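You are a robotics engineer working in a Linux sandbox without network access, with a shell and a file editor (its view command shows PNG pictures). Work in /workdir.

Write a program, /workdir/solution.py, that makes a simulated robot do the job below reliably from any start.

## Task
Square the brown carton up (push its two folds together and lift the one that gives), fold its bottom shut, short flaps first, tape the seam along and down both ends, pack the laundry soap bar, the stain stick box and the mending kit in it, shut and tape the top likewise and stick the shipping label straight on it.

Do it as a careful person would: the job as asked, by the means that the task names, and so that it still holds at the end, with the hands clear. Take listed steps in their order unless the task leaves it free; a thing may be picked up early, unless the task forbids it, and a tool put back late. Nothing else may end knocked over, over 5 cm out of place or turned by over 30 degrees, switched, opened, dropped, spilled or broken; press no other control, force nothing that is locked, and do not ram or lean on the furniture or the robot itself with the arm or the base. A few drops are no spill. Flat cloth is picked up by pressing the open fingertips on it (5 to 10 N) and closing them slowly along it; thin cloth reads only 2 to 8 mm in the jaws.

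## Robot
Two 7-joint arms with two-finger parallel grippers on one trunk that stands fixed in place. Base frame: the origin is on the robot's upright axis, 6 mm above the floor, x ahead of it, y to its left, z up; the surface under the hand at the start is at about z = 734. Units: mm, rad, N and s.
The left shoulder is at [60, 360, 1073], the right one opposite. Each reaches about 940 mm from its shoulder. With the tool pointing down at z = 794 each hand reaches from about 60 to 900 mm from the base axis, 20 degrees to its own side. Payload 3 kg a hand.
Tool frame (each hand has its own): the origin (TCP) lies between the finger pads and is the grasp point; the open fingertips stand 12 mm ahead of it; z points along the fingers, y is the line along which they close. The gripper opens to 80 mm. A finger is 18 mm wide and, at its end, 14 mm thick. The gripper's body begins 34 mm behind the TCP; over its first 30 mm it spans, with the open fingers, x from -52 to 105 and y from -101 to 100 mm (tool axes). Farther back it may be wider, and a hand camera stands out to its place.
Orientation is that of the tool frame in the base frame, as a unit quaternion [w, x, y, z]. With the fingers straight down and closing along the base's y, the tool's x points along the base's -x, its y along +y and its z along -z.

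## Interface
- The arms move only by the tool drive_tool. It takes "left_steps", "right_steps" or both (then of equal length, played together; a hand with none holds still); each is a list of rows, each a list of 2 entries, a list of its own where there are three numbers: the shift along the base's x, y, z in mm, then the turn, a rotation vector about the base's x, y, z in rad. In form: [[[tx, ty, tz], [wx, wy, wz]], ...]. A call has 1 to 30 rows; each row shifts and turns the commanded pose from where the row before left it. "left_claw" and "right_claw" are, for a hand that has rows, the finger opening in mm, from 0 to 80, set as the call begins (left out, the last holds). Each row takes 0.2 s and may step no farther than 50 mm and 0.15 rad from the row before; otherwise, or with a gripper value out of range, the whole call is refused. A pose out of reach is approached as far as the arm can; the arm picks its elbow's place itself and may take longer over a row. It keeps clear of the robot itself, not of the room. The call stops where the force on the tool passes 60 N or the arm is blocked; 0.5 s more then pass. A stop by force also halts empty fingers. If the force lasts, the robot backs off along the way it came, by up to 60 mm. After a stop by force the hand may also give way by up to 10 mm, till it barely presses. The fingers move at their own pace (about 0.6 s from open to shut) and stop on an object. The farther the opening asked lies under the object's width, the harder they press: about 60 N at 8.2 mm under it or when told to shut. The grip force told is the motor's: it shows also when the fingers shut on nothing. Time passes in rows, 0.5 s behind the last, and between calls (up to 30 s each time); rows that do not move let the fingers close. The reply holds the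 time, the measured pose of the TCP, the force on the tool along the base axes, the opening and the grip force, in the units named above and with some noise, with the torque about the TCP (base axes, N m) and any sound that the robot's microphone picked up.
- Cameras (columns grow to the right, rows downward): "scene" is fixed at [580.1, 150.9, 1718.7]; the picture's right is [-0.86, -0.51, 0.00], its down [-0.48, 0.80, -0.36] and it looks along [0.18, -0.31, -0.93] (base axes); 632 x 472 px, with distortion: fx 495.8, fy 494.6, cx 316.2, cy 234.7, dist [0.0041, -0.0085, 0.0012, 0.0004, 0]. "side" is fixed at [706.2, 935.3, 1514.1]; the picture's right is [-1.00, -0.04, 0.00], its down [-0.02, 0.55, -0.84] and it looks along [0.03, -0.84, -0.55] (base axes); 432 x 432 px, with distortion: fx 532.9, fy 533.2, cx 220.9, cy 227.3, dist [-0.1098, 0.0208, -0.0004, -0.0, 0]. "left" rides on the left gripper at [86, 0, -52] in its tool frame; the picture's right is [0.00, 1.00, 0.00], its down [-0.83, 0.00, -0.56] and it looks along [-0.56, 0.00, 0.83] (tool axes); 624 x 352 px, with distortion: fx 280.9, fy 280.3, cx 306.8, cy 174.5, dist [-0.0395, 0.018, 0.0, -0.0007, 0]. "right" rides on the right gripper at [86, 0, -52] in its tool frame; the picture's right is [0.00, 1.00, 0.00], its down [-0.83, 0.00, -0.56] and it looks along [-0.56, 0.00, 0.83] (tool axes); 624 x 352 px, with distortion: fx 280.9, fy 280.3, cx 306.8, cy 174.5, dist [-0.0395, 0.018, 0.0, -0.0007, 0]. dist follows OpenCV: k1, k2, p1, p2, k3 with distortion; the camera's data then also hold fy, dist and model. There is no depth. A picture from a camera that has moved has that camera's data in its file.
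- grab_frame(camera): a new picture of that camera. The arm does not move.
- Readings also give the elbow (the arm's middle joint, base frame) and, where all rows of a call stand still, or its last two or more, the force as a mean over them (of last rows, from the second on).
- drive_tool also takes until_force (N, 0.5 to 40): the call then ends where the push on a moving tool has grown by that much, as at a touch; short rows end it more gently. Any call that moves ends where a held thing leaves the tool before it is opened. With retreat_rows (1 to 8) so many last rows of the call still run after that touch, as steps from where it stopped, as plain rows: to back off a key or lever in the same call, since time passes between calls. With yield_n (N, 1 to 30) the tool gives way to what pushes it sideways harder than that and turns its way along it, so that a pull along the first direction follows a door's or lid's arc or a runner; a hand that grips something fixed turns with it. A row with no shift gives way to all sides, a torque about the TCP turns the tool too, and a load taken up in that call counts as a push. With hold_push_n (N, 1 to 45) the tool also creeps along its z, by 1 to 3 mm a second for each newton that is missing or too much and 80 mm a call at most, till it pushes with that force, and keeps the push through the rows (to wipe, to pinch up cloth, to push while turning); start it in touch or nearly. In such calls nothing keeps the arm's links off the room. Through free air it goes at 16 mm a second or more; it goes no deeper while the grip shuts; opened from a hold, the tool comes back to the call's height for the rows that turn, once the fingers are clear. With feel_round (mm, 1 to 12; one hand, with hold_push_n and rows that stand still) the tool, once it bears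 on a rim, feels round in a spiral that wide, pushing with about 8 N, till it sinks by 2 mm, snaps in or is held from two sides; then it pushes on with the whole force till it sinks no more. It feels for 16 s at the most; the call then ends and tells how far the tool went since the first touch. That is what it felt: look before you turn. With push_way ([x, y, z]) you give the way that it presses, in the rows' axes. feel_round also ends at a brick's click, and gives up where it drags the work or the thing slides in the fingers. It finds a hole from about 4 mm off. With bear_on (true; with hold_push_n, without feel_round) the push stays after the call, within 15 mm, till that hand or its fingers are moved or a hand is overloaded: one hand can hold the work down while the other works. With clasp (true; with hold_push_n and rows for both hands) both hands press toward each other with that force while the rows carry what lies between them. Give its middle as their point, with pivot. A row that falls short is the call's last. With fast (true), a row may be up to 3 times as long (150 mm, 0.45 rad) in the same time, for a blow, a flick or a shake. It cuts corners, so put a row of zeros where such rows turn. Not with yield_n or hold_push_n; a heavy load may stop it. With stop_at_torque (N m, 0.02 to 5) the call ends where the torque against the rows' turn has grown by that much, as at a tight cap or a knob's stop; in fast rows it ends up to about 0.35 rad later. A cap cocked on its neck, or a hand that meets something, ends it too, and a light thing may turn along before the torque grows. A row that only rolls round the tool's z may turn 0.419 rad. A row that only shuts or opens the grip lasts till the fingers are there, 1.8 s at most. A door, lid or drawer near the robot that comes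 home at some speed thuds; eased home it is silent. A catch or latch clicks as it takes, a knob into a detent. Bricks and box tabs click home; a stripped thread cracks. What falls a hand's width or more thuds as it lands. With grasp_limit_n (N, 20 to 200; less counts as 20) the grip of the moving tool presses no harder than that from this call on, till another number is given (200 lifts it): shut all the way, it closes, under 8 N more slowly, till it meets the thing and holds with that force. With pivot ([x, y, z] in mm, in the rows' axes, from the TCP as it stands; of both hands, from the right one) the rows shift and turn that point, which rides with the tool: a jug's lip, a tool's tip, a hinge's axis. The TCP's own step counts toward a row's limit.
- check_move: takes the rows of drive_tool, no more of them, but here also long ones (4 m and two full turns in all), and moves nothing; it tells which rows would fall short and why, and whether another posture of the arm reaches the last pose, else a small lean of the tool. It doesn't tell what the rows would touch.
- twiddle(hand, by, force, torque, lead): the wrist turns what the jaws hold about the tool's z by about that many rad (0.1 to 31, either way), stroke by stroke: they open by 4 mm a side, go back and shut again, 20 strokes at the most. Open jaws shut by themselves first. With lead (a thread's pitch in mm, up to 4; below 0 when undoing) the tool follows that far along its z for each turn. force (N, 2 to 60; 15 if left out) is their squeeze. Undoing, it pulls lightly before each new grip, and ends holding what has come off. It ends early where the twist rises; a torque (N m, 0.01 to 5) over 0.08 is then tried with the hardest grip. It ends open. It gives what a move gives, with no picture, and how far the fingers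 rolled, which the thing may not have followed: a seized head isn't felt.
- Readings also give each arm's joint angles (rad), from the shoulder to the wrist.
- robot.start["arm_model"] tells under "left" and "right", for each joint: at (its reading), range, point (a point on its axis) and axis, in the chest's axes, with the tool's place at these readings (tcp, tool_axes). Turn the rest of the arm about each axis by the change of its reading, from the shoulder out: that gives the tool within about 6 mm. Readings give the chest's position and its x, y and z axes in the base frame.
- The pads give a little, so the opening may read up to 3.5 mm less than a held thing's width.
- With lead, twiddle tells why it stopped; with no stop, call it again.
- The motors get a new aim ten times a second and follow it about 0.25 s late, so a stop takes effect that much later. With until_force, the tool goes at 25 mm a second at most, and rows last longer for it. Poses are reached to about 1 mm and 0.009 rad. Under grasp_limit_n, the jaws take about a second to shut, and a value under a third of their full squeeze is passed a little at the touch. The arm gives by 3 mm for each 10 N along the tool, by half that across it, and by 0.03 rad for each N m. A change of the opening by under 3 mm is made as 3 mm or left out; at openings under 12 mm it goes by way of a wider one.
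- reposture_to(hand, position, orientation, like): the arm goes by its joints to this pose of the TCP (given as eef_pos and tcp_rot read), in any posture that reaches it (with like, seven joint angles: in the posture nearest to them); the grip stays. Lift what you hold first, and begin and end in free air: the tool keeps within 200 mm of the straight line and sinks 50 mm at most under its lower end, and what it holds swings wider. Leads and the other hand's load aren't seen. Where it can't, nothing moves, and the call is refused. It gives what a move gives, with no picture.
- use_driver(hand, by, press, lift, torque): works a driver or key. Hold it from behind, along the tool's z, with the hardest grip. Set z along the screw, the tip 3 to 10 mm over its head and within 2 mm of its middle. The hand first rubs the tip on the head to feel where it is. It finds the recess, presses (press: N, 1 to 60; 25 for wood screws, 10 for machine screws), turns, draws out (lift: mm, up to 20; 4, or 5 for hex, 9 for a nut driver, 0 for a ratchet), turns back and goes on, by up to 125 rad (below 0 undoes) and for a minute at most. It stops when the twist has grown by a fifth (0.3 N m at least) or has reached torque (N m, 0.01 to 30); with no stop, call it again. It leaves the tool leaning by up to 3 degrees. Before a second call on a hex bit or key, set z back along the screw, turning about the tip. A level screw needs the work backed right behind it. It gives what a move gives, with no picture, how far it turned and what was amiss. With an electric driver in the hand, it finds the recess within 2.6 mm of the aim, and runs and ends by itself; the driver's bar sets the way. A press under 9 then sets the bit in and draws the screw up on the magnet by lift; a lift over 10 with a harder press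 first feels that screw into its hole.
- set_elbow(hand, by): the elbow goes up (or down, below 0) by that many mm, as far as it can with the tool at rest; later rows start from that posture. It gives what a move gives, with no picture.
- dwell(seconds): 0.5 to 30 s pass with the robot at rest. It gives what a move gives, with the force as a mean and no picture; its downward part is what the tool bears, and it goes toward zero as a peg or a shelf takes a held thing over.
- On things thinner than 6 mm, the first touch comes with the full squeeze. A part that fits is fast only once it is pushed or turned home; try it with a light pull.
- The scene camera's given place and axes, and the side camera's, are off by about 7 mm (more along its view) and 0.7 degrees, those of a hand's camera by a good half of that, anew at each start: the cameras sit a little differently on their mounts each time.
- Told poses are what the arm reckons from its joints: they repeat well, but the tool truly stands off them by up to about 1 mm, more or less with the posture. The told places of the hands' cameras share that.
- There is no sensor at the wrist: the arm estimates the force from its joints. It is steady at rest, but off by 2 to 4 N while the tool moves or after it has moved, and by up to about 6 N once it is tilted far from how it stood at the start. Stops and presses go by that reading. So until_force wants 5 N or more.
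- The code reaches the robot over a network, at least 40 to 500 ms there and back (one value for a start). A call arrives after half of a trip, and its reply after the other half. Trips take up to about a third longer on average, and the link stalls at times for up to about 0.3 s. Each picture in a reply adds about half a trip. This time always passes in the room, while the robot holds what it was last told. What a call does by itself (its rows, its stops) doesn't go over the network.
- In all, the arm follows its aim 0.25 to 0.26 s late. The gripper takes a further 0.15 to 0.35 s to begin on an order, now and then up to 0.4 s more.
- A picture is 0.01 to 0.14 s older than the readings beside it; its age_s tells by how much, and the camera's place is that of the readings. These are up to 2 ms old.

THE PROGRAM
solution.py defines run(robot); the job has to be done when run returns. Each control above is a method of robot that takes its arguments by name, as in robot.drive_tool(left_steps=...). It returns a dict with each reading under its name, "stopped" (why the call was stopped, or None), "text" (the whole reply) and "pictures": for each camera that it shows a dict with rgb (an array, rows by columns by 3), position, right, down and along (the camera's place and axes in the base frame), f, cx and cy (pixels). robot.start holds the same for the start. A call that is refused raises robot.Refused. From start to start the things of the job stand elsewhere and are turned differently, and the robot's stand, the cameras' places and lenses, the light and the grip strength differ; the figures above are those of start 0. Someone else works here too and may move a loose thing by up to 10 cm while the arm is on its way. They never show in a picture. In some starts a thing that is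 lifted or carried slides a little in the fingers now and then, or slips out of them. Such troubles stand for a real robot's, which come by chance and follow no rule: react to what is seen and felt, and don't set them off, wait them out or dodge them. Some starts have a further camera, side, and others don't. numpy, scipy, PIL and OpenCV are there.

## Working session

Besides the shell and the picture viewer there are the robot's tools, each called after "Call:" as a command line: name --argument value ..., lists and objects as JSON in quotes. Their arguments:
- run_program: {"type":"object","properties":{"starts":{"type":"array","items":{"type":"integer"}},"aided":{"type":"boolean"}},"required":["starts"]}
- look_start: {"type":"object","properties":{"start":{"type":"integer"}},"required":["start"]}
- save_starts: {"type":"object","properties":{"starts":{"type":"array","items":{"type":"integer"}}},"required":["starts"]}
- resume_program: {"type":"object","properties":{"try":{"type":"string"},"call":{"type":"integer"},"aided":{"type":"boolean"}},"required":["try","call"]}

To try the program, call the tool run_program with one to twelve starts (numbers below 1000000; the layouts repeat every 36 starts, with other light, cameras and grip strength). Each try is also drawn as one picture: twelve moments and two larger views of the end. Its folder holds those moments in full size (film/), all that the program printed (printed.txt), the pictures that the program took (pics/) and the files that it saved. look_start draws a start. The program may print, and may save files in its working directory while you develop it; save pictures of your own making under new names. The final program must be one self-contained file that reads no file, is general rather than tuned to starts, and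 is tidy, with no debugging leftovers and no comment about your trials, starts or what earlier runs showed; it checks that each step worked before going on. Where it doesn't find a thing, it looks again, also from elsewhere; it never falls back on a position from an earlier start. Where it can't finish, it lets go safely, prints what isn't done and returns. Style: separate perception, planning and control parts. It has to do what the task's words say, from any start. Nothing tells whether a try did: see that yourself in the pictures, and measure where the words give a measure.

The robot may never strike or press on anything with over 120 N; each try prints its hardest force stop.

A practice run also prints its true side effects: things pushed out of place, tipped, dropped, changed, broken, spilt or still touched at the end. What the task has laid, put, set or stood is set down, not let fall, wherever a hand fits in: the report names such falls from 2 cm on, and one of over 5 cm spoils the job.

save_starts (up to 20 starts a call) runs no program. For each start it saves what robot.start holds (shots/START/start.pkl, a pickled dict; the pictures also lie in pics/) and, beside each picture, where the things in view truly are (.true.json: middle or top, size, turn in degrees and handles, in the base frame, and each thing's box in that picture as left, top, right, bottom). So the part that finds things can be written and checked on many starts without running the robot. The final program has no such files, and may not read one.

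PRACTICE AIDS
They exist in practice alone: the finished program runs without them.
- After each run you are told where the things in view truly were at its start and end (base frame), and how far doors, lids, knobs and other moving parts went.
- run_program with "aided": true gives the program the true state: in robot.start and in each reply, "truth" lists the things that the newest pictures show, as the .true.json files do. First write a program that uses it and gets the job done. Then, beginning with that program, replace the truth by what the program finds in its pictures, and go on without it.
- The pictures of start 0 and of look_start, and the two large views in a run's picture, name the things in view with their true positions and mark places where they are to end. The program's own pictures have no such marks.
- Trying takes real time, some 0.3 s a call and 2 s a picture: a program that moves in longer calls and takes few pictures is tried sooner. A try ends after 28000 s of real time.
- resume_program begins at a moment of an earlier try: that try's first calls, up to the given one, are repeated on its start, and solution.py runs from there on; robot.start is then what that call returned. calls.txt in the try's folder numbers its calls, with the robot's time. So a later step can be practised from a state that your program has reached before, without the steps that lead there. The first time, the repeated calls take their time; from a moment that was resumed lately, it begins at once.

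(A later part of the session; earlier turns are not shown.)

```bash
cd /workdir; cat src/40_job.py
```

```text
# ----------------------------------------------------------------------------
# The job
# ----------------------------------------------------------------------------

def needed(plan, what):
    if plan is None:
        raise Failure(f"no way was found to {what}")
    return plan


def both(frame, pose_of, stations):
    return {hand: [frame @ pose_of(hand, station) for station in stations] for hand in HANDS}


class Job:
    def __init__(self, robot):
        self.scene = Scene()
        self.planner = Planner(robot.start, self.scene)
        self.arms = Arms(robot, self.planner)
        self.eyes = Eyes(robot, self.arms)
        self.gun_home = None
        self.packer = None
        self.inside = None

    @property
    def carton(self):
        return self.scene.poses[CARTON]

    def steps(self):
        return [("find the things", self.eyes.survey),
                ("square the carton up", self.square_up),
                ("stand it bottom up", self.stand_up),
                ("fold the bottom's short flaps", lambda: self.fold_short_flaps(OPEN_HEIGHT)),
                ("fold the bottom's long flaps", lambda: self.fold_long_flaps(OPEN_HEIGHT)),
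                ("tape the bottom", lambda: self.tape(OPEN_HEIGHT)),
                ("turn the carton over", self.turn_over),
                ("pack the goods", self.pack),
                ("fold the top's short flaps", lambda: self.fold_short_flaps(SHUT_HEIGHT)),
                ("fold the top's long flaps", lambda: self.fold_long_flaps(SHUT_HEIGHT)),
                ("tape the top", lambda: self.tape(SHUT_HEIGHT)),
                ("stick the label on", self.stick_label),
                ("put the tape gun back", self.return_gun)]

    # Sliding things along the table

    def drag(self, name, plan):
        """Presses on a thing and draws it to the place that the plan has chosen."""
        goal, (stroke,) = needed(plan, f"shift the {name}")
        arms, hand, start = self.arms, stroke.hand, stroke.poses[0]
        arms.travel(stroke, above=40)
        arms.go(hand, start + 3 * Z, step=8, rest=2)
        if arms.press(hand, {CARTON: 6, GUN: 12}.get(name, 4), 14):
            arms.go(hand, stroke.poses[-1] + (arms.aim[hand].p - start.p), step=10, twist=.06)
            self.scene.poses[name] = goal
        arms.shift([hand], 60 * Z, step=20)

    def lay_flat(self, name):
        """Lays a thing that has fallen on its usual face again."""
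        for _ in range(10):
            upright = self.scene.poses[name].R[2, 2]
            if upright > .5:
                return
            if upright > -.5 and (plan := self.planner.toppling(name)):
                stroke, = plan.strokes
                self.arms.travel(stroke, above=70)
                self.arms.go(stroke.hand, *stroke.poses, stroke.poses[-1] + 70 * Z, step=12)
            elif upright < -.5 and (plan := self.planner.gun_flipping()):
                self.flip_gun(plan)
            else:
                self.drag(name, self.planner.dragging_gun() if name == GUN else None)
            self.eyes.seek(name)
        raise Failure(f"the {name} could not be laid flat")

    def make_room(self):
        """Shifts the flat carton, and what else is in the way, till the hands fit beside its folds."""
        for _ in range(5):
            plan = self.planner.squaring([0 * X])
            if plan:
                return plan
            in_the_way, plan = self.planner.making_room()
            for name in in_the_way:
                if name == GUN:
                    self.move_gun(needed(self.planner.gun_aside(plan.strokes), "lay the tape gun aside").option)
                else:
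                    self.drag(name, self.planner.dragging_aside(name, plan.strokes))
                    self.eyes.seek(name)
            if not in_the_way:
                self.drag(CARTON, self.planner.dragging_carton(plan.option[0]))
            self.look_over_flat_carton()
        raise Failure("no room could be made beside the carton's folds")

    def look_over_flat_carton(self):
        views = [view for hand, y in zip(HANDS, (130, -270))
                 for view in self.eyes.look(self.carton(0, y, 0), {hand: (0, -25 * SIDE[hand])}, 66, 360)]
        self.eyes.update(views, CARTON, GUN, *GOODS)

    # Squaring

    def square_up(self):
        for _ in range(5):
            plan = self.make_room()
            self.arms.travel(*plan.strokes[1:3], above=110)
            if not self.eyes.update([self.eyes.snap(hand) for hand in HANDS], CARTON, GUN, *GOODS):
                self.open_out(*plan.option[1:])
                return self.set_creases(plan.option[1])
        raise Failure("the things round the carton do not stay put")

    def open_out(self, x, slide):
        """Pushes the folds together and lifts the right one till the walls stand upright."""
        def folds(angles, off=0.):
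            return both(self.carton, lambda hand, angle: raising(x, angle, slide, off)[hand], angles)

        self.arms.move({hand: [way[0] + 12 * Z] for hand, way in folds([2], 16).items()}, step=12)
        self.arms.move(folds([2], 16), step=4)
        self.arms.move(folds([2]), step=3)
        angles = np.linspace(4, 80, 30)
        for _ in range(3):
            with contextlib.suppress(Stopped):
                self.arms.move(folds(angles))
                return self.scene.set_carton(self.carton @ Pose(-Y * slide), Planner.TUBE)
            angles = angles[[pose.p[2] > self.arms.pose("right").p[2] - 6 for pose in folds(angles)["right"]]]
        raise Failure("the carton does not open")

    def set_creases(self, x):
        """Racks the opened tube past square, one way or the other, until it rests square."""
        arms, angle = self.arms, 80
        for hold, tolerance in ((60, 2), (90, 2.5), (120, 4), (120, 6)):
            arms.go("right", self.carton @ racking(x, angle), step=3, twist=.04)
            if angle < 90:
                self.rack_over(x, angle, hold)
            else:
                arms.go("right", *[self.carton @ racking(x, a) for a in np.linspace(angle, 90 - (angle - 90) * (hold - 90) / 30, 5)], step=8)
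                arms.shift(["right"], 24 * Z, step=3)
            arms.shift(["right"], 50 * Z, step=25)
            pose, angle = needed(fit_tube(self.eyes.round_carton(80), self.carton), "see the opened carton")
            self.scene.set_carton(pose, Planner.TUBE)
            if abs(angle - 90) < tolerance:
                return
            left, right = Stroke("left", [pose @ backing(x, angle, 14)], 36), Stroke("right", [pose @ racking(x, angle, 3, 6)])
            arms.travel(*([left, right] if angle < 90 else [right]), above=50)
            if angle < 90:
                arms.go("left", *left.poses, pose @ backing(x, angle, 2), step=6)
            arms.go("right", *right.poses, step=10)
        raise Failure("the carton does not stay square")

    def rack_over(self, x, angle, hold):
        arms, tube, angles = self.arms, self.carton, np.linspace(angle, 100, 9)
        arms.move({"left": [tube @ backing(x, a) for a in angles], "right": [tube @ racking(x, a) for a in angles]}, step=8)
        arms.go("left", *[arms.aim["left"] + tube.R @ away for away in (vec(0, 55, 110), vec(0, 165, 170))], step=25)
        arms.go("right", *[tube @ racking(x, a) for a in range(105, 136, 5)], step=10)
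        arms.wait(hold)
        arms.go("right", *[tube @ racking(x, a, 6, 0) for a in range(130, 79, -5)], step=10)

    # Turning the carton

    def tumble(self, plan, size):
        """Clasps the carton between the hands, gives it a quarter turn and sets it down."""
        goal, way, contact, roll = plan.option
        grip = Pose(contact, turn(Y * rad(roll)))
        resting = tumbling(self.carton, goal, size, way, 0)

        def clasp(middles, off):
            return {hand: [middle @ grip @ clasping(hand, size[1] / 2 + off) for middle in middles] for hand in HANDS}

        def squeeze():
            return (self.arms.force("left") - self.arms.force("right")) @ self.carton.R[:, 1] / 2

        self.arms.travel(*plan.strokes[1:3])
        self.arms.move(clasp(resting[:1], 6), step=6, rest=2)
        free = squeeze()
        for off in range(-5, -18, -2):
            self.arms.move(clasp(resting[:1], off), step=3, rest=2)
            if squeeze() - free > 6.5:
                break
        else:
            raise Failure("the hands do not get hold of the carton")
        self.arms.move(clasp(tumbling(self.carton, goal, size, way, 20), off), step=20, twist=.09)
        self.arms.move(clasp([resting[-1] + -1.5 * Z], off), step=3)
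        self.arms.move(clasp([resting[-1] + -1.5 * Z], 22), step=5)
        self.scene.set_carton(goal, size[::-1])

    def stand_up(self):
        self.tumble(needed(self.planner.standing_up(), "stand the carton up"), Planner.TUBE)
        self.scene.set_carton(self.carton @ flat(0, 0, 0, np.pi / 2), Planner.STANDING + FLAP * Z)
        self.eyes.measure_standing(OPEN_HEIGHT, (0, 0), (0, 0))

    def turn_over(self):
        plan = needed(self.planner.flipping(0), "turn the carton over")
        self.tumble(plan, Planner.STANDING)
        self.tumble(needed(self.planner.flipping(1, plan.option[1]), "turn the carton over"), Planner.STANDING[::-1])
        self.eyes.measure_standing(SHUT_HEIGHT, (0, 0), (0, 0))
        goal, self.packer = needed(self.planner.packing_place(), "reach into the carton").option
        self.swing_to(goal, SHUT_HEIGHT)
        self.eyes.measure_standing(SHUT_HEIGHT, (0, 0), (0, 0))

    def swing_to(self, goal, height):
        """Slides and turns the standing carton by one of its raised long flaps."""
        stroke = needed(self.planner.turning(goal, height), "turn the carton round").strokes[0]
        hand = stroke.hand
        self.arms.travel(stroke, above=55)
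        self.arms.go(hand, stroke.poses[0], step=15)
        self.arms.jaws(hand, 0, limit=25)
        self.arms.go(hand, *stroke.poses, step=18, twist=.1)
        self.arms.jaws(hand, 40)
        self.arms.shift([hand], 60 * Z, step=25)
        self.scene.poses[CARTON] = goal

    # Flaps

    def fold_short_flaps(self, height):
        """Bends each short flap far in, for as long as it takes to rest level."""
        arms, hands = self.arms, HANDS
        facing = {hand: self.planner.short_flap_facing(hand, self.carton) for hand in HANDS}

        def flaps(angles):
            return {hand: [self.carton @ on_short_flap(hand, facing[hand], height, angle) for angle in angles] for hand in hands}

        for bend, hold, least in ((155, 6, 88), (158, 10, 88), (162, 20, 87), (166, 40, 86)):
            arms.travel(*[Stroke(hand, way) for hand, way in flaps((-22, 90, 160)).items()], above=60)
            arms.move(flaps([-22]), step=20)
            arms.move(flaps(np.linspace(-10, bend, 22)))
            arms.wait(hold)
            arms.move(flaps(range(140, 49, -15)))
            arms.shift(hands, 90 * Z, step=25)
            views = self.eyes.measure_standing(height, (0, 0))[1]
            hands = [hand for hand in hands if short_flap_angle(views, self.carton, height, SIDE[hand]) < least]
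            if not hands:
                return
        raise Failure("the short flaps do not stay folded")

    def fold_long_flaps(self, height):
        def flaps(angles, radius=55):
            return both(self.carton, lambda hand, angle: on_long_flap(hand, height, angle, radius), angles)

        self.swing_to(needed(self.planner.taping_place(height), "tape the carton").option, height)
        self.eyes.measure_standing(height, (0, 0))
        self.arms.travel(*[Stroke(hand, way, 60) for hand, way in flaps((-28, 95), 65).items()])
        self.arms.move(flaps(range(-10, 31, 8), 62), rest=2)
        self.arms.move(flaps(np.linspace(38, 97, 9)), rest=2)
        self.arms.wait(15)
        self.arms.move(flaps(range(85, 9, -15)))
        self.arms.shift(HANDS, 60 * Z, step=25)
        if min(self.eyes.measure_standing(height, (50, 50))[0].long_flaps) < 30:
            raise Failure("the long flaps do not stay folded")

    # Tape

    def free_gun(self):
        """Draws the gun into the open if it cannot be gripped where it lies; gives the plan of the grip."""
        for _ in range(4):
            self.lay_flat(GUN)
            if plan := self.planner.gun_grip():
                return plan
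            self.drag(GUN, self.planner.dragging_gun())
            self.eyes.seek(GUN)
        raise Failure("the tape gun cannot be reached")

    def grip_gun(self):
        """Grips the gun by its handle; gives the hand's pose in the gun's frame."""
        for _ in range(5):
            plan = self.free_gun()
            self.arms.travel(plan.strokes[0])
            if self.eyes.update([self.eyes.snap("right")], GUN):
                self.gun_home = None
                continue
            grip = self.scene.poses[GUN] @ plan.option
            self.arms.go("right", grip + 45 * Z, grip, step=12)
            self.arms.jaws("right", 0)
            if 16 < self.arms.gap("right") < 28:
                self.gun_home = self.gun_home or self.scene.poses[GUN]
                return plan.option
            self.arms.jaws("right", 56)
            self.arms.shift(["right"], 90 * Z, step=20)
        raise Failure("the tape gun could not be gripped")

    def put_gun(self, place, hold):
        """Lays the gun down; tells whether it was in the fingers till then."""
        with contextlib.suppress(Slipped):
            if self.arms.holds("right"):
                self.arms.set_down(Stroke("right", [place @ hold], 56, carried(GUN_BALLS, hold.inverse())), GUN)
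                self.scene.poses[GUN] = place
                return True
        self.scene.poses[GUN] = flat(*self.arms.pose("right").p[:2], self.scene.table, place.yaw)
        return False

    def move_gun(self, place):
        hold = self.grip_gun()
        with contextlib.suppress(Slipped):
            self.arms.shift(["right"], 90 * Z, step=20)
        if not self.put_gun(place, hold):
            self.eyes.seek(GUN)
            self.free_gun()

    def flip_gun(self, plan):
        """Lifts the gun by its handle's end, so lightly that it swings down, and lays it on its other side."""
        arms, (raising_way, laying_way) = self.arms, gun_flip(self.scene.poses[GUN], *plan.option)
        arms.travel(plan.strokes[1], above=70)
        if not arms.go("right", raising_way[0], step=5, until_force=10):
            arms.jaws("right", 0, limit=20)
            with contextlib.suppress(Slipped):
                arms.go("right", *raising_way, step=18)
                arms.travel(Stroke("right", laying_way, 22, HANGING_GUN_BALLS), without=[GUN], twist=.09, open_jaws=False)
                arms.go("right", *laying_way, step=12, twist=.06)
            arms.jaws("right", 56)
            self.scene.poses[GUN] = plan.option[0]
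        arms.shift(["right"], 70 * Z, step=20)

    def tape(self, height):
        for _ in range(8):
            self.hold_flaps_shut(height)
            try:
                hold = self.grip_gun()
                with contextlib.suppress(Failure):
                    self.run_tape(height, hold)
                laid = self.put_gun(self.scene.poses[GUN] if height == OPEN_HEIGHT else self.gun_home, hold)
            finally:
                self.arms.shift(["left"], 90 * Z, step=15)
                self.scene.set_carton(self.carton, (2 * HALF_LONG, 2 * HALF_WIDE, height + 60))
            if not laid:
                self.eyes.seek(GUN)
                self.free_gun()
            if self.eyes.taped(height):
                return
        raise Failure("the tape does not cover the seam and both ends")

    def return_gun(self):
        for _ in range(7):
            if rows_between(self.scene.poses[GUN], self.gun_home, 20, .2) < 1:
                return
            self.move_gun(self.gun_home)
        raise Failure("the tape gun is not back in its place")

    def hold_flaps_shut(self, height):
        arms, top = self.arms, self.carton + Z * height
        arms.travel(Stroke("left", [top @ straddling(0), top @ steadying("left", 0)]), above=95)
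        arms.go("left", top @ straddling(10), step=10)
        arms.go("left", top @ straddling(-12), step=4, rest=2)
        self.scene.set_carton(self.carton, (2 * HALF_LONG, 2 * HALF_WIDE, height))

    def run_tape(self, height, hold):
        """Rolls the gun up the far end, along the seam and down the near end, feeling for each face, and cuts.

        Pressing on an end turns the handle between weak fingers, so the hand twists ahead by as much.
        """
        arms, top, gap = self.arms, self.carton + Z * height, self.arms.gap("right")

        def roll(stations, offset=0 * X, twist=0., step=4):
            arms.heard = ""
            way = [top @ (gun_at(*station) + offset) @ twisted(hold, twist) for station in stations]
            arms.go("right", *way, step=step, twist=.05, rest=2)
            return arms.force("right") @ top.R

        def pried():
            return np.degrees((arms.gap("right") - gap) / 20)

        arms.shift(["right"], 90 * Z, step=20)
        arms.travel(self.planner.tape_stroke(self.carton, height, hold), without=[GUN], twist=.11, open_jaws=False)
        roll(TAPE_APPROACH, step=25)
        free = roll(TAPE_APPROACH[-1:])
        for twist in TAPE_TWISTS:
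            roll(TAPE_UP[:1], twist=-twist)
            if "rip" in arms.heard:
                break
        else:
            raise Failure("the tape does not take")
        roll(TAPE_UP, twist=-1.4 * twist - .5)
        twist, offset = .65 * pried(), np.zeros(3)
        for stations in (TAPE_OVER[:-1], TAPE_OVER[-1:]):
            offset[2] += np.clip((roll(stations, offset, -twist) - free)[2] - 11, -12, 12) / 2.6
        arms.go("left", top @ straddling(15), top @ (straddling(40) + 80 * Y), top @ steadying("left", 25), step=20)
        arms.go("left", top @ steadying("left", -9), step=5, rest=2)
        arms.raise_elbow("right")
        roll(TAPE_ALONG, offset, -twist, step=9)
        if "rip" not in arms.heard or "snap" in arms.heard:
            raise Failure("the tape did not run along the seam")
        free = roll(TAPE_ROUND, offset)
        offset[0] = np.clip((roll(TAPE_DOWN[:1], offset, twist / 2) - free)[0] + 9, -6, 8) / 1.3
        roll(TAPE_DOWN, offset, twist / 2)
        twist = pried()
        for station in TAPE_CUT:
            roll([station], offset, twist)
            if "snap" in arms.heard:
                break
        roll(TAPE_LEAVE[:1], offset)
        roll(TAPE_LEAVE[1:], step=25)

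    # Packing

    def pack(self):
        waiting = list(GOODS)
        for _ in range(25):
            for name in waiting:
                self.lay_flat(name)
            names = waiting[:-1] or waiting
            plans = {name: self.planner.good_grip(self.packer, name) for name in names}
            name = next((name for name in names if plans[name]), None)
            if name is None:
                self.drag(names[0], self.planner.dragging_free(self.packer, names[0]))
                self.eyes.seek(names[0])
            elif self.pack_good(name, plans[name], waiting):
                waiting.remove(name)
                del self.scene.poses[name]
                if waiting:
                    self.gather([name for name in GOODS if name not in waiting])
            if not waiting:
                return
        raise Failure("not packed: " + ", ".join(waiting))

    def pack_good(self, name, plan, loose):
        """One attempt to bring a good into the carton; tells whether it then lies there."""
        arms, hand, (end, lean, play) = self.arms, self.packer, plan.option
        arms.travel(plan.strokes[0]._replace(gap=80))
        known = self.scene.poses[name]
        if self.eyes.update([self.eyes.snap(hand)], *loose):
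            return False
        seen = self.scene.poses[name]
        pose, hold = flat(*seen.p, known.yaw + wrap(seen.yaw - known.yaw, np.pi) + end), holding_good(name, lean)
        load = carried(edge_balls(GOODS[name], 0), hold.inverse())
        way = [self.carton @ station for station in stowing(name, len(GOODS) - len(loose), hand)]
        stowed = False
        try:
            if not self.take_good(name, pose, pose @ hold, GOODS[name][1] + play):
                self.eyes.seek(name)
                return False
            arms.travel(Stroke(hand, way, GOODS[name][1], load), without=[name], twist=.11, open_jaws=False)
            if self.eyes.hangs_well(hand, name, arms.pose(hand) @ hold.inverse()):
                stowed = self.stow(name, way)
        except (Slipped, Stopped):
            pass
        finally:
            with contextlib.suppress(Slipped):
                if arms.holds(hand):
                    arms.set_down(Stroke(hand, [pose @ hold], GOODS[name][1] + play, load), name)
        self.look_inside()
        if len(seen_in_carton(name, self.inside, self.carton)) or (stowed and name == SOAP):
            return True
        self.eyes.seek(name)
        return False

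    def take_good(self, name, pose, grip, wide):
        """Grips a good, the boxes as lightly as the jaws allow, and lifts it; tells whether it is held."""
        arms, hand, width = self.arms, self.packer, GOODS[name][1]
        for kept in (.75, .75, 0):
            arms.go(hand, grip + 65 * Z, step=20, jaws={hand: wide})
            if name != SOAP:
                arms.open_in_step(hand, wide)
            arms.go(hand, grip + 24 * Z, step=20, rest=2, jaws={hand: wide})
            if arms.go(hand, grip, step=4, until_force=7) or not self.eyes.lies_between_fingers(hand, name, pose):
                break
            if name == SOAP:
                arms.jaws(hand, width - 2.5)
            else:
                arms.grip_lightly(hand, width)
            least = max(kept * arms.squeeze(hand), .6)
            arms.go(hand, grip + 12 * Z, step=3, rest=5)
            if arms.squeeze(hand) >= least:
                arms.go(hand, grip + 45 * Z, step=10)
                return True
            arms.go(hand, grip + Z, step=4)
            arms.jaws(hand, wide)
        arms.go(hand, grip + 45 * Z, step=10)
        return False

    def stow(self, name, way):
        """Lets a good go in the carton; tells whether it was held all the way."""
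        arms, hand = self.arms, self.packer
        try:
            with contextlib.suppress(Slipped):
                arms.go(hand, *way[:-1], step=10, rest=1)
                arms.go(hand, way[-1], step=3, until_force=7)
            held = arms.holds(hand)
            arms.jaws(hand, GOODS[name][1] + 7)
            return held
        finally:
            arms.go(hand, *[pose for pose in way[-2:1:-1] if pose.p[2] > arms.aim[hand].p[2]], way[2] + 60 * Z, step=12)

    def gather(self, packed):
        """Draws the goods toward the carton's middle till the short flaps can swing past them.

        A closing finger draws a good along, while the hand's body at the end wall keeps the carton from following.
        """
        arms, hand = self.arms, self.packer
        for _ in range(4):
            edge = max((x for name in packed for x, _, _ in seen_in_carton(name, self.inside, self.carton)), key=abs, default=0)
            if abs(edge) <= 52:
                return
            way, gap = gathering(edge)
            way = [self.carton @ pose for pose in way]
            arms.travel(Stroke(hand, way, gap))
            arms.go(hand, *way, step=12, rest=2)
            if arms.press(hand, 4, 14):
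                arms.jaws(hand, 13)
            arms.go(hand, arms.aim[hand] + 15 * Z, *way[-2::-1], step=12)
            self.look_inside()

    def look_inside(self):
        self.inside = needed(self.eyes.look(self.carton.p, {self.packer: (0, 30, -30)}, 84, 340) or None, "look into the carton")[0]

    # Label

    def stick_label(self):
        swing, slip = self.take_label()
        root = label_root(swing)
        self.lay_label([self.planner.label_spot() @ pose @ root @ (root @ slip).inverse() for pose in laying(swing)])
        self.smooth_label(self.eyes.laid_label() or self.planner.label_spot())
        label = self.eyes.laid_label()
        if label is None or abs(wrap(label.yaw - self.carton.yaw, np.pi)) > rad(6):
            raise Failure("the label is not seen lying straight on the carton")

    def take_label(self):
        """Peels the label off and brings it over the carton; gives the hand's swing and the label's slip in it."""
        arms, spot = self.arms, self.planner.label_spot()
        for _ in range(4):
            self.eyes.seek(LABEL)
            swing, (stroke,) = needed(self.planner.labelling(), "take the label")
            peel = [self.scene.poses[LABEL] @ pose for pose in peeling(swing)]
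            arms.travel(stroke)
            arms.go("left", peel[1], step=8)
            arms.jaws("left", 0, limit=25)
            with contextlib.suppress(Slipped):
                arms.go("left", *peel[2:], step=5)
                arms.travel(Stroke("left", [spot @ pose for pose in laying(swing)], 0, LABEL_BALLS), twist=.1, open_jaws=False)
                for azimuths in ((110, 90, 70), (70, 50)):
                    slip = held_label(arms.pose("left") @ label_root(swing), self.eyes.look(spot.p + 50 * Z, {"right": azimuths}, 60, 280))
                    if slip:
                        return swing, slip
        raise Failure("the label could not be taken")

    def lay_label(self, way):
        """Lays the label, and holds the carton while the finger comes off the label's glue."""
        arms = self.arms
        arms.go("left", *way, step=4, rest=2)
        holding = self.planner.steadying_beside(arms.obstacles(["right"], [CARTON]))
        if holding:
            with contextlib.suppress(FellShort):
                arms.travel(*holding.strokes)
                arms.shift(["right"], -48 * Z, step=6, rest=2)
        arms.jaws("left", 14)
        arms.shift(["left"], -25 * way[-1].R[:, 2], step=4)
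        arms.shift(["left"], self.carton.R @ vec(-25, 0, 20), step=5)
        arms.shift(HANDS, 50 * Z, step=15)

    def smooth_label(self, label):
        arms, (stroke,) = self.arms, needed(self.planner.smoothing(label), "press the label down").strokes
        arms.travel(stroke, above=45)
        for pose in stroke.poses:
            arms.go(stroke.hand, pose + 25 * Z, step=20)
            arms.go(stroke.hand, pose + -5 * Z, step=6, rest=3)
            arms.go(stroke.hand, pose + 25 * Z, step=20)

    def withdraw(self):
        """Lowers and lets go whatever is still held, and takes the hands clear."""
        arms = self.arms
        busy = [hand for hand in HANDS if hand not in arms.idle()]
        with contextlib.suppress(Failure, arms.robot.Refused):
            if busy:
                arms.shift(busy, -400 * Z, step=5, until_force=8)
                for hand in busy:
                    arms.jaws(hand, min(arms.gap(hand) + 30, 80))
        with contextlib.suppress(Failure, arms.robot.Refused):
            arms.park()


def run(robot):
    job = Job(robot)
    steps = job.steps()
    for done, (_, step) in enumerate(steps):
        try:
            step()
        except (Failure, robot.Refused) as trouble:
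            print(f"Stopped: {trouble}. Not done: " + "; ".join(name for name, _ in steps[done:]) + ".")
            break
    job.withdraw()
```

```bash
cd /workdir; cat src/20_poses.py; sed -n 95,119p src/00_head.py
```

```text
# ----------------------------------------------------------------------------
# Planning I: the hands' poses for each step, in the frame of the thing handled
# ----------------------------------------------------------------------------

def sin(degrees):
    return np.sin(rad(degrees))


def cos(degrees):
    return np.cos(rad(degrees))


def tip(point, z, x):
    """The tool's pose with the middle between its fingertips at that point."""
    return Pose(point - FINGERTIP * unit(z), axes(z, x))


def at_left_fold(x, y, z, lean):
    """The edges of both fingertips at a point of the left fold."""
    outward = vec(0, cos(lean), -sin(lean))
    return tip(vec(x, y, z) + 9 * outward, vec(0, -sin(lean), -cos(lean)), outward)


def at_right_fold(x, y, z, lean):
    """The open hand over the carton, the pad edge of its outer finger at a point of the right fold."""
    return tip(vec(x, y + 40 * cos(lean), z + 40 * sin(lean)), vec(0, sin(lean), -cos(lean)), -X)


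def raising(x, angle, slide, off=0.):
    """Both hands on the folds with the end walls at that angle; the carton slides right as it opens."""
    squeeze = np.interp(angle, (2, 15, 30), (10, 6, 2))
    lean = np.clip(angle - 50, 8, 30)
    height = np.interp(angle, (6, 15), (1, 2.5)) + 17 * sin(lean)
    inward, up = squeeze * unit((240 + 170 * cos(angle), 170 * sin(angle)))
    shift = -Y * slide * np.interp(angle, (15, 50), (0, 1))
    left = at_left_fold(x, LEFT_FOLD - squeeze + 3 * sin(angle) ** 4 - max(height - 8, 0) * cos(angle), height, lean)
    right = at_right_fold(x, -120 - 170 * cos(angle) - 4 * sin(angle) + inward,
                          2 + 170 * sin(angle) - .7 * up + 4 * sin(angle) ** 4, 15)
    return {"left": left + shift + off * Y, "right": right + shift + off * -Y}


def racking(x, angle, off=0., clear=None):
    """The right hand hooked over the tube's upper right corner, its inner finger pressing on top or clear of it."""
    press = np.interp(angle, (70, 85, 100, 112, 135), (6, 17, 17, 10, 6)) if clear is None else -clear
    return at_right_fold(x, -123 - 170 * cos(angle) - off, 8 + 170 * sin(angle) - press, 3)


def backing(x, angle, off=0.):
    """The left hand as a stop for the tube's foot, giving way to the wall that comes over it."""
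    return raising(x, min(angle, 80), 0, off)["left"] + Y * np.interp(angle, (83, 100), (0, 26))


def clasping(hand, half):
    """Flat fingertips on the face at that distance along y, the camera toward z."""
    return tip(Y * SIDE[hand] * half, -Y * SIDE[hand], Z)


def tumbling(start, goal, size, way, lift):
    """The poses of a box's middle during a quarter turn about its y axis, just above the table."""
    return [start.toward(goal, part) @ Pose(Z * (lift + (size[2] * cos(90 * part) + size[0] * sin(90 * part)) / 2),
                                            turn(Y * way * part * np.pi / 2)) for part in np.linspace(0, 1, 7)]


def on_short_flap(hand, facing, height, angle):
    """The open hand beyond the carton's end, its inner finger on the short flap."""
    radius = np.interp(angle, (-25, 0, 90), (64, 58, 42))
    x = 122 - radius * sin(angle) + 9 * cos(angle) + 47
    z = height - 6 + radius * cos(angle) + 4 * sin(angle)
    return tip(vec(SIDE[hand] * x, -12 * facing, z), vec(0, facing * sin(12), -cos(12)), Y * facing)


def on_long_flap(hand, height, angle, radius=55, lean=25):
    side = SIDE[hand]
    outward, normal = vec(0, side * cos(lean), -sin(lean)), vec(0, side * cos(angle), sin(angle))
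    point = vec(0, side * (85 - radius * sin(angle)), height - 3 + radius * cos(angle))
    return tip(point + normal * (4 + 8 * abs(normal @ outward)), vec(0, -side * sin(lean), -cos(lean)), outward)


def pinching_flap(side, facing, height):
    return tip(vec(0, side * 87, height + 57), -Z, X * facing)


def straddling(z):
    """The open hand with a finger on each long flap, near the seam's near end."""
    return tip(vec(-85, 0, z), vec(sin(12), 0, -cos(12)), -X)


def steadying(hand, z, lean=14):
    """The open hand on the long flap of its own side, leaning out of the seam's way."""
    side = SIDE[hand]
    return tip(vec(-20, side * 73, z - 2 + 9 * sin(lean)), vec(0, -side * sin(lean), -cos(lean)), side * Y)


def holding_gun(back, lean):
    return Pose(GUN_GRASP - back * X, axes(vec(sin(lean), 0, -cos(lean)), -X))


def twisted(hold, angle):
    return Pose(hold.p, turn(Z * rad(angle)) @ hold.R)


def swinging_gun(angle, facing, lean, side=1):
    """The fingers on the handle's end, raised by that angle about the gun's head; side is -1 with the plate up."""
    return Pose((155 - 293 * cos(angle), -18 * side, 293 * sin(angle)), axes(vec(sin(lean), 0, -cos(lean)), facing * X))


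def gun_flip(gun, place, facing, lean):
    """The ways by which a gun lying plate up is raised till it hangs, and laid at the place on its other side."""
    raising_way = [flat(*gun.p[:2], place.p[2], gun.yaw) @ swinging_gun(angle, facing, lean, -1) for angle in np.linspace(6, 66, 7)]
    laying_way = [place @ swinging_gun(angle, -facing, min(.6 * angle, 42)) for angle in np.linspace(90, 6.2, 9)]
    return raising_way + [raising_way[-1] + 85 * Z], [laying_way[0] + 60 * Z] + laying_way


def gun_at(x, z, tilt, y=0.):
    """The gun with its roller at that point, its handle tilted from upright toward the near end."""
    rotation = turn(-Y * rad(tilt)) @ np.c_[-Z, X, -Y]
    return Pose(vec(x, y, z) - rotation @ GUN_ROLLER, rotation)


# The roller's way: x, height over the shut top, the gun's tilt and, where it is off the seam, y.
# The approach lays the gun's side plate against the long wall, which undoes any sag of the gun in the fingers.
TAPE_APPROACH = [(80, -45, 0, -210), (80, -45, 0, -119), (153, -45, 0, -135), (150, -45, 0)]
TAPE_TWISTS = (0, .7, 1.4, 2.1, 2.8, 3.6, 4.5, 6, 8, 10, 12, 15, 18)
TAPE_UP = [(136, -45, 0), (136, -5, 0)]
TAPE_OVER = [(130, 8, 4), (126, 19, 8), (114, 19, 10), (112, 7, 10), (86, 7, 10)]
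TAPE_ALONG = [(-100, 7, 12), (-120, 7, 30)]
TAPE_ROUND = [(-132, 7, 41), (-144, 12, 42), (-143, 1, 55), (-141, -6, 68)]
TAPE_DOWN = [(-128, -7, 68), (-128, -47, 68)]
TAPE_CUT = [(-130, -47, 41), (-129, -47, 37), (-126, -46, 35), (-122, -44, 33)]
TAPE_LEAVE = [(-160, -35, 38), (-165, -20, 20), (-165, -20, 20, -140), (-60, -20, 20, -210)]


def pinching_label(x, z, slope, swing):
    """The fingers on the faces of the label's sloping end, the hand swung aside in that end's plane."""
    return tip(vec(x, 0, z), vec(cos(slope), 0, -sin(slope)) * cos(swing) + Y * sin(swing), Y)


def peeling(swing):
    way = [(-85, 14), (-37, 8.5), (-37, 18), (-42, 48), (-57, 98)]
    return [pinching_label(x - 6 * abs(sin(swing)), FEEDER_HEIGHT + z, 30, swing) for x, z in way]


def label_root(swing):
    """Where the label's pinched end joins its body, in the tool's frame."""
    return pinching_label(-17, 0, 0, swing).inverse()


def laying(swing):
    """The label's far edge touches down first; the hand then swings about that edge."""
    way = [(48, 35, 25), (48, 35, -3), (35, 40, 0), (25, 47, 0), (15, 55, 0), (7, 60, 0), (1, 62, 0)]
    return [pinching_label(LABEL_LONG / 2 - 80 * cos(rise) - 17 * cos(slope), 80 * sin(rise) + 17 * sin(slope) + up,
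                           slope, swing) for rise, slope, up in way]


STOW_LEAN = 12


def holding_good(name, lean):
    """The hand on a good that reaches out under the camera, as near its middle as the carton's wall allows."""
    length, _, height = GOODS[name]
    tilt = STOW_LEAN - lean
    overhang, depth = (22, 0) if name == SOAP else ((41 - (height - 7) * sin(tilt)) / cos(tilt), 7)
    return Pose((overhang - length / 2, 0, height - depth), axes(vec(-sin(lean), 0, -cos(lean)), X))


def eyeing_good(name):
    """The hand over a good, turned as for the grip and tilted so that its camera looks down on it."""
    return tip(vec(-45, 0, GOODS[name][2] + 90), vec(sin(20), 0, -cos(20)), X)


def in_carton(x, roll, z):
    """The hand in the open carton; it leans toward its camera to fit between the long walls."""
    return Pose((x, 32 if z > 200 else 42, z), turn(-Y * rad(roll)) @ axes(vec(0, sin(STOW_LEAN), -cos(STOW_LEAN)), -Y))


def stowing(name, count, hand):
    """The hand's way down to where it lets a good go after count others.

    The goods keep to the middle, out of the short flaps' way: the second is brought up to the first from the
    side, and the third lies on both.
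    """
    first = {STICK: [(15, 12, 130), (21, 12, 88), (21, 12, 40)], SOAP: [(13, 10, 130), (18, 10, 88), (18, 10, 44)]}
    second = [(-9, 0, 150), (-29, -16, 76), (-20, -5, 56)]
    third = [(-8, 0, 130), (-4, 0, 88), (-4, 0, 68)]
    (entry, roll, _), *_ = inside = (first.get(name), second, third)[count]
    way = [(entry, roll, z) for z in (265, 205, 187)] + inside
    return [in_carton(SIDE[hand] * x, SIDE[hand] * roll, z) for x, roll, z in way]


def gathering(edge):
    """The hand's way down to just above a good whose outer edge lies at that x, and the jaws' gap that reaches it."""
    x = np.sign(edge) * 18
    return [in_carton(x / 2, 0, z) for z in (265, 205, 187, 130)] + [in_carton(x, 0, 63)], min(2 * abs(edge) - 72, 80)


def pressing(point, yaw, slant=0 * X):
    return tip(point, slant - Z, -vec(cos(yaw), sin(yaw), 0))


def toppling(top, way, yaw, slant):
    """The fingertips sweep through the top of a thing that stands on a narrow face."""
    return [pressing(top + reach * way, yaw, slant) for reach in (-62, 22)]


# Both hands' first looks: x, half the distance between the hands, their turn inward and their tilt.
SURVEY = [(400, 270, 0, 0), (520, 240, 45, 12), (640, 210, 85, 0)]
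# Looks for a missing thing: the shift from where it is expected, azimuth, pitch and distance.
SEARCH = [((0, 0), 0, 70, 330), ((0, 0), -50, 60, 380), ((0, 0), 50, 60, 380), ((-150, 0), 0, 85, 420),
          ((0, 200), 0, 70, 420), ((0, -200), 0, 70, 420), ((150, 0), -20, 60, 420)]


def viewing(target, azimuth, pitch, distance):
    along = vec(cos(azimuth) * cos(pitch), sin(azimuth) * cos(pitch), -sin(pitch))
    return Pose(target - distance * along, axes(along, vec(-sin(azimuth), cos(azimuth), 0))) @ CAMERA.inverse()


# ----------------------------------------------------------------------------
# Measures of the hand and of the things
# ----------------------------------------------------------------------------

DOWN = axes(-Z, -X)
FINGERTIP = 12
CAMERA = Pose((86, 0, -52), np.c_[Y, unit((-.8275, 0, -.5615)), unit((-.5615, 0, .8275))])

CARTON, GUN, LABEL, BOARD = "carton", "tape gun", "shipping label", "instruction board"
SOAP, STICK, KIT = "laundry soap bar", "stain stick box", "mending kit"
GOODS = {STICK: vec(100, 36, 36), SOAP: vec(95, 50, 34), KIT: vec(85, 52, 28)}

# The standing carton's frame lies on the table under its middle, x along the seam.
HALF_LONG, HALF_WIDE, OPEN_HEIGHT, SHUT_HEIGHT, FLAP = 124, 89, 189, 105.5, 85
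# The flat carton's frame lies under the middle of its lower long wall, y toward the left fold.
LEFT_FOLD, RIGHT_FOLD, HALF_TUBE = 120, -290, 136.5

# The gun's frame lies on the table under its middle, x toward its head.
GUN_GRASP, GUN_ROLLER, GUN_HUB = vec(-40, -18, 29), vec(141, -50, 29), vec(39, 9, 54)

# The label's frame lies on the table under its middle, x from its free end to the feeder.
LABEL_LONG, LABEL_WIDE, FEEDER_HEIGHT = 114, 76, 75
```

```bash
cd /workdir; cat src/30_control.py
```

```text
# ----------------------------------------------------------------------------
# Control: moving the arms, and pointing their cameras
# ----------------------------------------------------------------------------

class Stopped(Failure):
    """A move was stopped by force."""


class FellShort(Failure):
    """A hand did not get to its goal."""


class Slipped(Failure):
    """A held thing left the fingers."""


def along(way, part):
    place = part * (len(way) - 1)
    k = min(int(place), len(way) - 2)
    return way[k].toward(way[k + 1], place - k)


def rows_between(start, goal, step, twist):
    return max(np.linalg.norm(goal.p - start.p) / step, np.linalg.norm(rotvec(goal.R @ start.R.T)) / twist)


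class Arms:
    """Drives the hands through poses and keeps the latest readings."""

    STIFFNESS = 3.

    def __init__(self, robot, planner):
        self.robot, self.planner, self.scene = robot, planner, planner.scene
        self.reading = robot.start
        self.aim = {hand: self.pose(hand) for hand in HANDS}
        self.heard = ""

    def pose(self, hand):
        w, x, y, z = self.reading[hand + "_tcp_rot"]
        return Pose(self.reading[hand + "_eef_pos"], Rotation.from_quat((x, y, z, w)).as_matrix())

    def force(self, hand):
        return vec(*self.reading[hand + "_force"])

    def joints(self, hand):
        return vec(*self.reading[hand + "_joint angles"])

    def gap(self, hand):
        return self.reading[hand + "_finger_gap"]

    def squeeze(self, hand):
        """The grip's force; a small one is read several times, as it is hardly above the noise."""
        forces = [self.reading[hand + "_grasp_force"]]
        while np.mean(forces) < 3 and len(forces) < 7:
            self.wait(.5)
            forces.append(self.reading[hand + "_grasp_force"])
        return np.mean(forces)

    def holds(self, hand):
        return 10 < self.gap(hand) < 70 and self.squeeze(hand) > .45

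    def idle(self):
        """The hands that neither hold nor press anything."""
        return [hand for hand in HANDS if self.reading[hand + "_grasp_force"] < 3 and np.linalg.norm(self.force(hand)) < 9]

    def _note(self, reading):
        self.reading = reading
        self.heard += " ".join(line for line in reading["text"].splitlines() if line.startswith("heard"))

    def _on_aim(self, hand):
        return rows_between(self.pose(hand), self.aim[hand], 7 + .7 * np.linalg.norm(self.force(hand)), .12) < 1

    def move(self, ways, step=45., twist=.14, rest=0, jaws=None, **options):
        """Takes the hands together through their poses; tells whether until_force ended the move."""
        passed = {hand: [self.pose(hand) if "until_force" in options else self.aim[hand]] for hand in ways}
        for goals in zip(*ways.values()):
            count = max(rows_between(passed[hand][-1], goal, step, twist) for hand, goal in zip(ways, goals))
            parts = np.linspace(0, 1, max(int(np.ceil(count - 1e-3)), 1) + 1)[1:]
            for hand, goal in zip(ways, goals):
                passed[hand] += [passed[hand][-1].toward(goal, part) for part in parts]
        rows = {hand: [[(b.p - a.p).tolist(), rotvec(b.R @ a.R.T).tolist()] for a, b in zip(poses, poses[1:])]
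                + [[[0, 0, 0], [0, 0, 0]]] * rest for hand, poses in passed.items()}
        options.update({hand + "_claw": float(gap) for hand, gap in (jaws or {}).items()})
        for first in range(0, max(map(len, rows.values())), 30):
            self._note(self.robot.drive_tool(**{hand + "_steps": rows[hand][first:first + 30] for hand in ways}, **options))
            self.aim.update({hand: poses[:first + 31][-1] for hand, poses in passed.items()})
            reason = self.reading["stopped"]
            if reason:
                self.aim.update({hand: self.pose(hand) for hand in HANDS})
                if "left the tool" in reason:
                    raise Slipped(reason)
                if "until_force" not in options:
                    raise Stopped(reason)
                return True
            short = dict(re.findall(r"(left|right) hand out of reach.*?row (\d+)", self.reading["text"]))
            if short:
                row = first + min(map(int, short.values()))
                goals = {hand: poses[:row + 1][-1] for hand, poses in passed.items()}
                self.aim.update(goals, **{hand: self.pose(hand) for hand in short})
                if any(rows_between(self.aim[hand], goal, 20, .15) > 1 for hand, goal in goals.items()):
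                    raise FellShort("a hand fell short of its goal")
                left = {hand: poses[row + 1:] for hand, poses in passed.items()}
                return all(left.values()) and self.move(left, step, twist, rest, **options)
            self.aim.update({hand: self.pose(hand) for hand in ways if not self._on_aim(hand)})
        return False

    def go(self, hand, *poses, **options):
        return self.move({hand: poses}, **options)

    def shift(self, hands, by, **options):
        return self.move({hand: [self.aim[hand] + by] for hand in hands}, **options)

    def jaws(self, hand, gap, limit=200):
        self.go(hand, self.aim[hand], jaws={hand: gap}, rest=2, grasp_limit_n=limit)

    def _exact_gap(self, hand):
        """Short moves of the jaws are whole millimetres, so how they are rounded tells the gap finely."""
        gap = self.gap(hand)
        for move, doubt in ((5, .18), (-5, .09), (5, .045), (-5, .02)):
            self.jaws(hand, gap + move - .5)
            moved = round(self.gap(hand) - gap)
            gap += moved + (-doubt if moved == move else doubt)
        return gap

    def open_in_step(self, hand, wide):
        """Long moves of the jaws end anywhere: repeats them till the gap lies just over a whole millimetre."""
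        for _ in range(40):
            if abs(wrap(self.gap(hand) - .22, 1)) < .28 and abs(wrap(self._exact_gap(hand) - .22, 1)) < .095:
                return
            for opening in (76, 14, wide):
                self.jaws(hand, opening)

    def grip_lightly(self, hand, width):
        """Centres a box between the jaws and closes them by less than the millimetre that brings the full squeeze."""
        for play in (2.6, 1.6, .6, .6):
            self.jaws(hand, width + play)
            askew = play == 1.6 and self.squeeze(hand) > 1
            self.jaws(hand, width + 7)
            if askew:
                return
        self.jaws(hand, width + wrap(self._exact_gap(hand) - .56, 1))

    def raise_elbow(self, hand):
        """Brings an elbow that has swung aside back up, where it leaves the wrist its range."""
        if abs(self.joints(hand)[2]) > .9:
            with contextlib.suppress(self.robot.Refused):
                self._note(self.robot.set_elbow(hand=hand, by=200))

    def wait(self, seconds):
        for _ in range(int(np.ceil(seconds / 30))):
            self._note(self.robot.dwell(seconds=max(seconds / np.ceil(seconds / 30), .5)))

    def press(self, hand, force, reach):
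        """Goes down in small steps, from just above a thing, until it bears that force."""
        free, start = self.force(hand)[2], self.aim[hand].p[2]
        while self.force(hand)[2] - free < force:
            if start - self.aim[hand].p[2] >= reach:
                return False
            self.shift([hand], -Z * max((force + free - self.force(hand)[2]) / self.STIFFNESS, .7), rest=2)
        return True

    def _reposture(self, hand, pose, joints):
        x, y, z, w = Rotation.from_matrix(pose.R).as_quat()
        with contextlib.suppress(self.robot.Refused):
            self._note(self.robot.reposture_to(hand=hand, position=pose.p.tolist(), orientation=[w, x, y, z], like=joints.tolist()))
            self.aim[hand] = self.pose(hand)

    def obstacles(self, moving, without=()):
        """The things on the table and the hands that stand still."""
        shapes = (((-55, -101, -260), (60, 101, -37)), ((0, -20, -90), (114, 20, -50)), ((-9, -55, -40), (9, 55, 12)))
        return self.scene.obstacles(*without) + [Box(self.aim[hand], *shape) for hand in HANDS if hand not in moving for shape in shapes]

    def _cross(self, strokes, without, twist, jaws):
        """Follows the planned routes, and then takes the planned postures where there is room to."""
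        obstacles = self.obstacles(strokes, without)
        routes = {hand: self.planner.route(stroke, self.aim[hand], self.joints(hand), obstacles) for hand, stroke in strokes.items()}
        count = max(sum(rows_between(a, b, 42, .93 * twist) for a, b in zip(way, way[1:])) for way, _ in routes.values())
        parts = np.linspace(0, 1, int(count) + 2)
        self.move({hand: [along(way, part) for part in parts] for hand, (way, _) in routes.items()}, 49, 1.06 * twist, jaws=jaws)
        for hand, (way, wanted) in routes.items():
            joints = self.joints(hand)
            if np.abs(joints - wanted).max() > .5 and self.planner.can_swing(strokes[hand], joints, wanted, self.obstacles([hand], without)):
                self._reposture(hand, way[-1], wanted)

    def travel(self, *strokes, above=0., without=(), twist=.14, open_jaws=True):
        """Takes hands through free air to the start of their strokes, or that far above it; an idle hand makes way."""
        strokes = {stroke.hand: stroke._replace(poses=[stroke.poses[0] + Z * above, *stroke.poses]) for stroke in strokes}
        for hand in self.idle():
            if np.linalg.norm(self.aim[hand].p - self.parking(hand).poses[0].p) > 30:
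                strokes.setdefault(hand, self.parking(hand))
        try:
            self._cross(strokes, without, twist, {hand: stroke.gap for hand, stroke in strokes.items() if open_jaws})
        except FellShort:
            for hand, stroke in strokes.items():
                self._cross({hand: stroke._replace(poses=self.parking(hand).poses)}, without, twist, {})
            for hand, stroke in strokes.items():
                self._cross({hand: stroke}, without, twist, {})
        goals = {hand: stroke.poses[:1] for hand, stroke in strokes.items()}
        self.move(goals, 30, rest=2)
        astray = {hand: self.pose(hand) for hand in goals if rows_between(self.pose(hand), self.aim[hand], 2, .02) > 1}
        if astray:
            self.aim.update(astray)
            self.move(goals, rest=1)

    def set_down(self, stroke, name):
        """Puts the held thing down at the stroke's pose and opens the jaws to the stroke's gap."""
        self.travel(stroke, above=50, without=[name], twist=.11, open_jaws=False)
        self.go(stroke.hand, stroke.poses[0] + 14 * Z, step=12, rest=1)
        self.go(stroke.hand, stroke.poses[0] + -1 * Z, step=3, until_force=14)
        self.jaws(stroke.hand, stroke.gap)
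        self.shift([stroke.hand], 90 * Z, step=25)

    def parking(self, hand):
        return Stroke(hand, [Pose((380, {"left": 460, "right": -600}[hand], self.scene.table + 330), DOWN)])

    def park(self):
        self.travel(*map(self.parking, HANDS))


class Eyes:
    """Keeps the scene up to date from the hands' cameras."""

    def __init__(self, robot, arms):
        self.robot, self.arms, self.planner, self.scene = robot, arms, arms.planner, arms.scene
        self.mounts = {hand: np.zeros(6) for hand in HANDS}
        self.chromas = {hand: [] for hand in HANDS}
        self.doubted = Pose(0 * X)

    def snap(self, hand):
        picture = self.robot.grab_frame(camera=hand)["pictures"][hand]
        chroma, chromas = table_chroma(picture["rgb"]), self.chromas[hand]
        if chroma is not None and len(chromas) < len(SURVEY):
            chromas.append(chroma)
        return View(picture, self.mounts[hand], self.arms.gap(hand), np.mean(chromas or [TABLE_CHROMA], 0))

    def look(self, target, azimuths, pitch, distance):
        """Views of the target; azimuths names the hands, each with its ways of looking, best first."""
        obstacles = self.arms.obstacles([*azimuths, *self.arms.idle()])
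        strokes = [self.planner.viewpoint(hand, target, ways, pitch, distance, obstacles) for hand, ways in azimuths.items()]
        strokes = [stroke for stroke in strokes if stroke]
        if strokes:
            self.arms.travel(*strokes)
        return [self.snap(stroke.hand) for stroke in strokes]

    def survey(self):
        """Finds the table and the things on it, and learns how the cameras sit on their mounts."""
        scene, views = self.scene, []
        for x, spread, yaw, tilt in SURVEY:
            rotations = {hand: turn(-Z * SIDE[hand] * rad(yaw)) @ turn(Y * rad(tilt)) @ DOWN for hand in HANDS}
            middle = scene.poses[CARTON].p[1] - 70 if CARTON in scene.poses else -150
            self.arms.travel(*[Stroke(hand, [Pose((x, middle + SIDE[hand] * spread, scene.table + 300), rotations[hand])]) for hand in HANDS])
            views += map(self.snap, HANDS)
            if CARTON not in scene.poses:
                scene.poses.update((CARTON, pose) for pose in (find_flat_carton([view], scene.table) for view in views[-2:]) if pose)
        if CARTON not in scene.poses:
            raise Failure("the carton was not found")
        self._take_stock(views, 12)
        scene.table = self._touch_table(views)
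        self._take_stock(views, .3)
        for name in (GUN, LABEL, *GOODS):
            if name not in scene.poses:
                self.seek(name)

    def _take_stock(self, views, height_doubt):
        scene = self.scene
        scene.poses[CARTON] = calibrate(views, list(self.mounts.values()), scene.poses[CARTON], scene.table, height_doubt)
        scene.table = scene.poses[CARTON].p[2]
        scene.top = find_table_top(views, scene.table)
        if scene.top is None:
            raise Failure("the table was not found")
        for name in (BOARD, GUN, LABEL, *GOODS):
            found = find_board(views, scene.table) if name == BOARD else find(name, views, scene.table, scene.in_the_open)
            if found:
                scene.poses[name] = found

    def _touch_table(self, views):
        plan = self.planner.table_touch(lambda points: ground_map(views, "table", points).min() > .6)
        if plan is None:
            raise Failure("no bare spot of the table is in reach")
        hand = plan.strokes[0].hand
        self.arms.travel(plan.strokes[0], above=35)
        self.arms.shift([hand], -22 * Z, step=6, rest=1)
        if not self.arms.shift([hand], -35 * Z, step=2.5, until_force=6):
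            raise Failure("the table was not felt")
        height = self.arms.pose(hand).p[2] - FINGERTIP
        self.arms.shift([hand], 60 * Z, step=20)
        return height

    def update(self, views, *names):
        """Takes the things' places from the views; tells whether any has moved."""
        moved = False
        for name in names:
            known = self.scene.poses[name]
            if in_sight(name, known, views):
                found = track(name, known, views) or find(name, views, self.scene.table, self.scene.in_the_open)
                if found:
                    self.scene.poses[name] = found
                else:
                    self.seek(name)
                moved |= not found or np.linalg.norm(found.p - known.p) > 7 or abs(wrap(found.yaw - known.yaw, np.pi)) > .12
        return moved

    def lies_between_fingers(self, hand, name, pose):
        """Whether a good still lies at that pose; a doubt that the view from above has since refuted is not raised again."""
        seen, fill = close_up(name, pose, self.snap(hand), lifted=False)
        if (fill > .3 and rows_between(seen, pose, 8, .1) < 1) or rows_between(self.doubted, pose, 3, .03) < 1:
            return True
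        self.doubted = pose
        return False

    def hangs_well(self, hand, name, pose):
        seen, fill = close_up(name, pose, self.snap(hand), lifted=True)
        return fill < .5 or rows_between(seen, pose, 22, .5) < 1

    def seek(self, name):
        """Looks for a thing from one place after another; one that may have fallen is then looked at from more sides."""
        scene, hand = self.scene, "right" if name in (GUN, CARTON) else "left"
        middle = scene.poses[name].p if name in scene.poses else scene.poses[CARTON].p + Y * SIDE[hand] * 300
        level = scene.table + (70 if name == GUN else 10)
        for shift, azimuth, pitch, distance in SEARCH:
            views = self.look(vec(*middle[:2] + shift, level), {hand: (azimuth, azimuth / 2, 0)}, pitch, distance)
            found = (find_fallen if name in FALLEN else find)(name, views, scene.table, scene.in_the_open)
            if found and name in FALLEN:
                target = views[0].on_level(views[0].project(found(PARTS[name][0].corners)).mean(0), level)
                for side in (1, -1):
                    views += self.look(target, {hand: side * vec(60, 40, 80, 20)}, 56, 350)
                found = find_fallen(name, views, scene.table, scene.in_the_open)
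            if found:
                scene.poses[name] = found
                return
        raise Failure(f"the {name} was not found")

    def round_carton(self, height):
        """A view of the carton from each hand's side."""
        return self.look(self.scene.poses[CARTON].p + Z * height, {"left": (-50, -35, -65), "right": (50, 35, 65)}, 48, 430)

    def measure_standing(self, height, long_flaps=(), short_flaps=()):
        """Updates the standing carton's place from new views; the flaps' angles are as expected."""
        for _ in range(2):
            views = self.round_carton(height / 2 + 30)
            found = fit_standing(views, self.scene.poses[CARTON], height, long_flaps, short_flaps)
            if found:
                top = height + FLAP * cos(min(found.long_flaps, default=90))
                self.scene.set_carton(found.pose, (2 * HALF_LONG, 2 * HALF_WIDE, top))
                return found, views
        raise Failure("the carton does not stand as it should")

    def laid_label(self):
        return laid_label(self.measure_standing(SHUT_HEIGHT)[1], self.scene.poses[CARTON])

    def taped(self, height):
        """Whether tape shows all along the seam and down both ends."""
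        views = self.measure_standing(height)[1]
        carton = self.scene.poses[CARTON]
        for end in (-1, 1):
            azimuths = np.degrees(carton.yaw) + 90 * (1 + end) - end * vec(0, 20, 40)
            views += self.look(carton(end * HALF_LONG, 0, height - 25), {"right": azimuths}, 56, 210)
        return min(tape_cover(views, carton, height)) > .8
```

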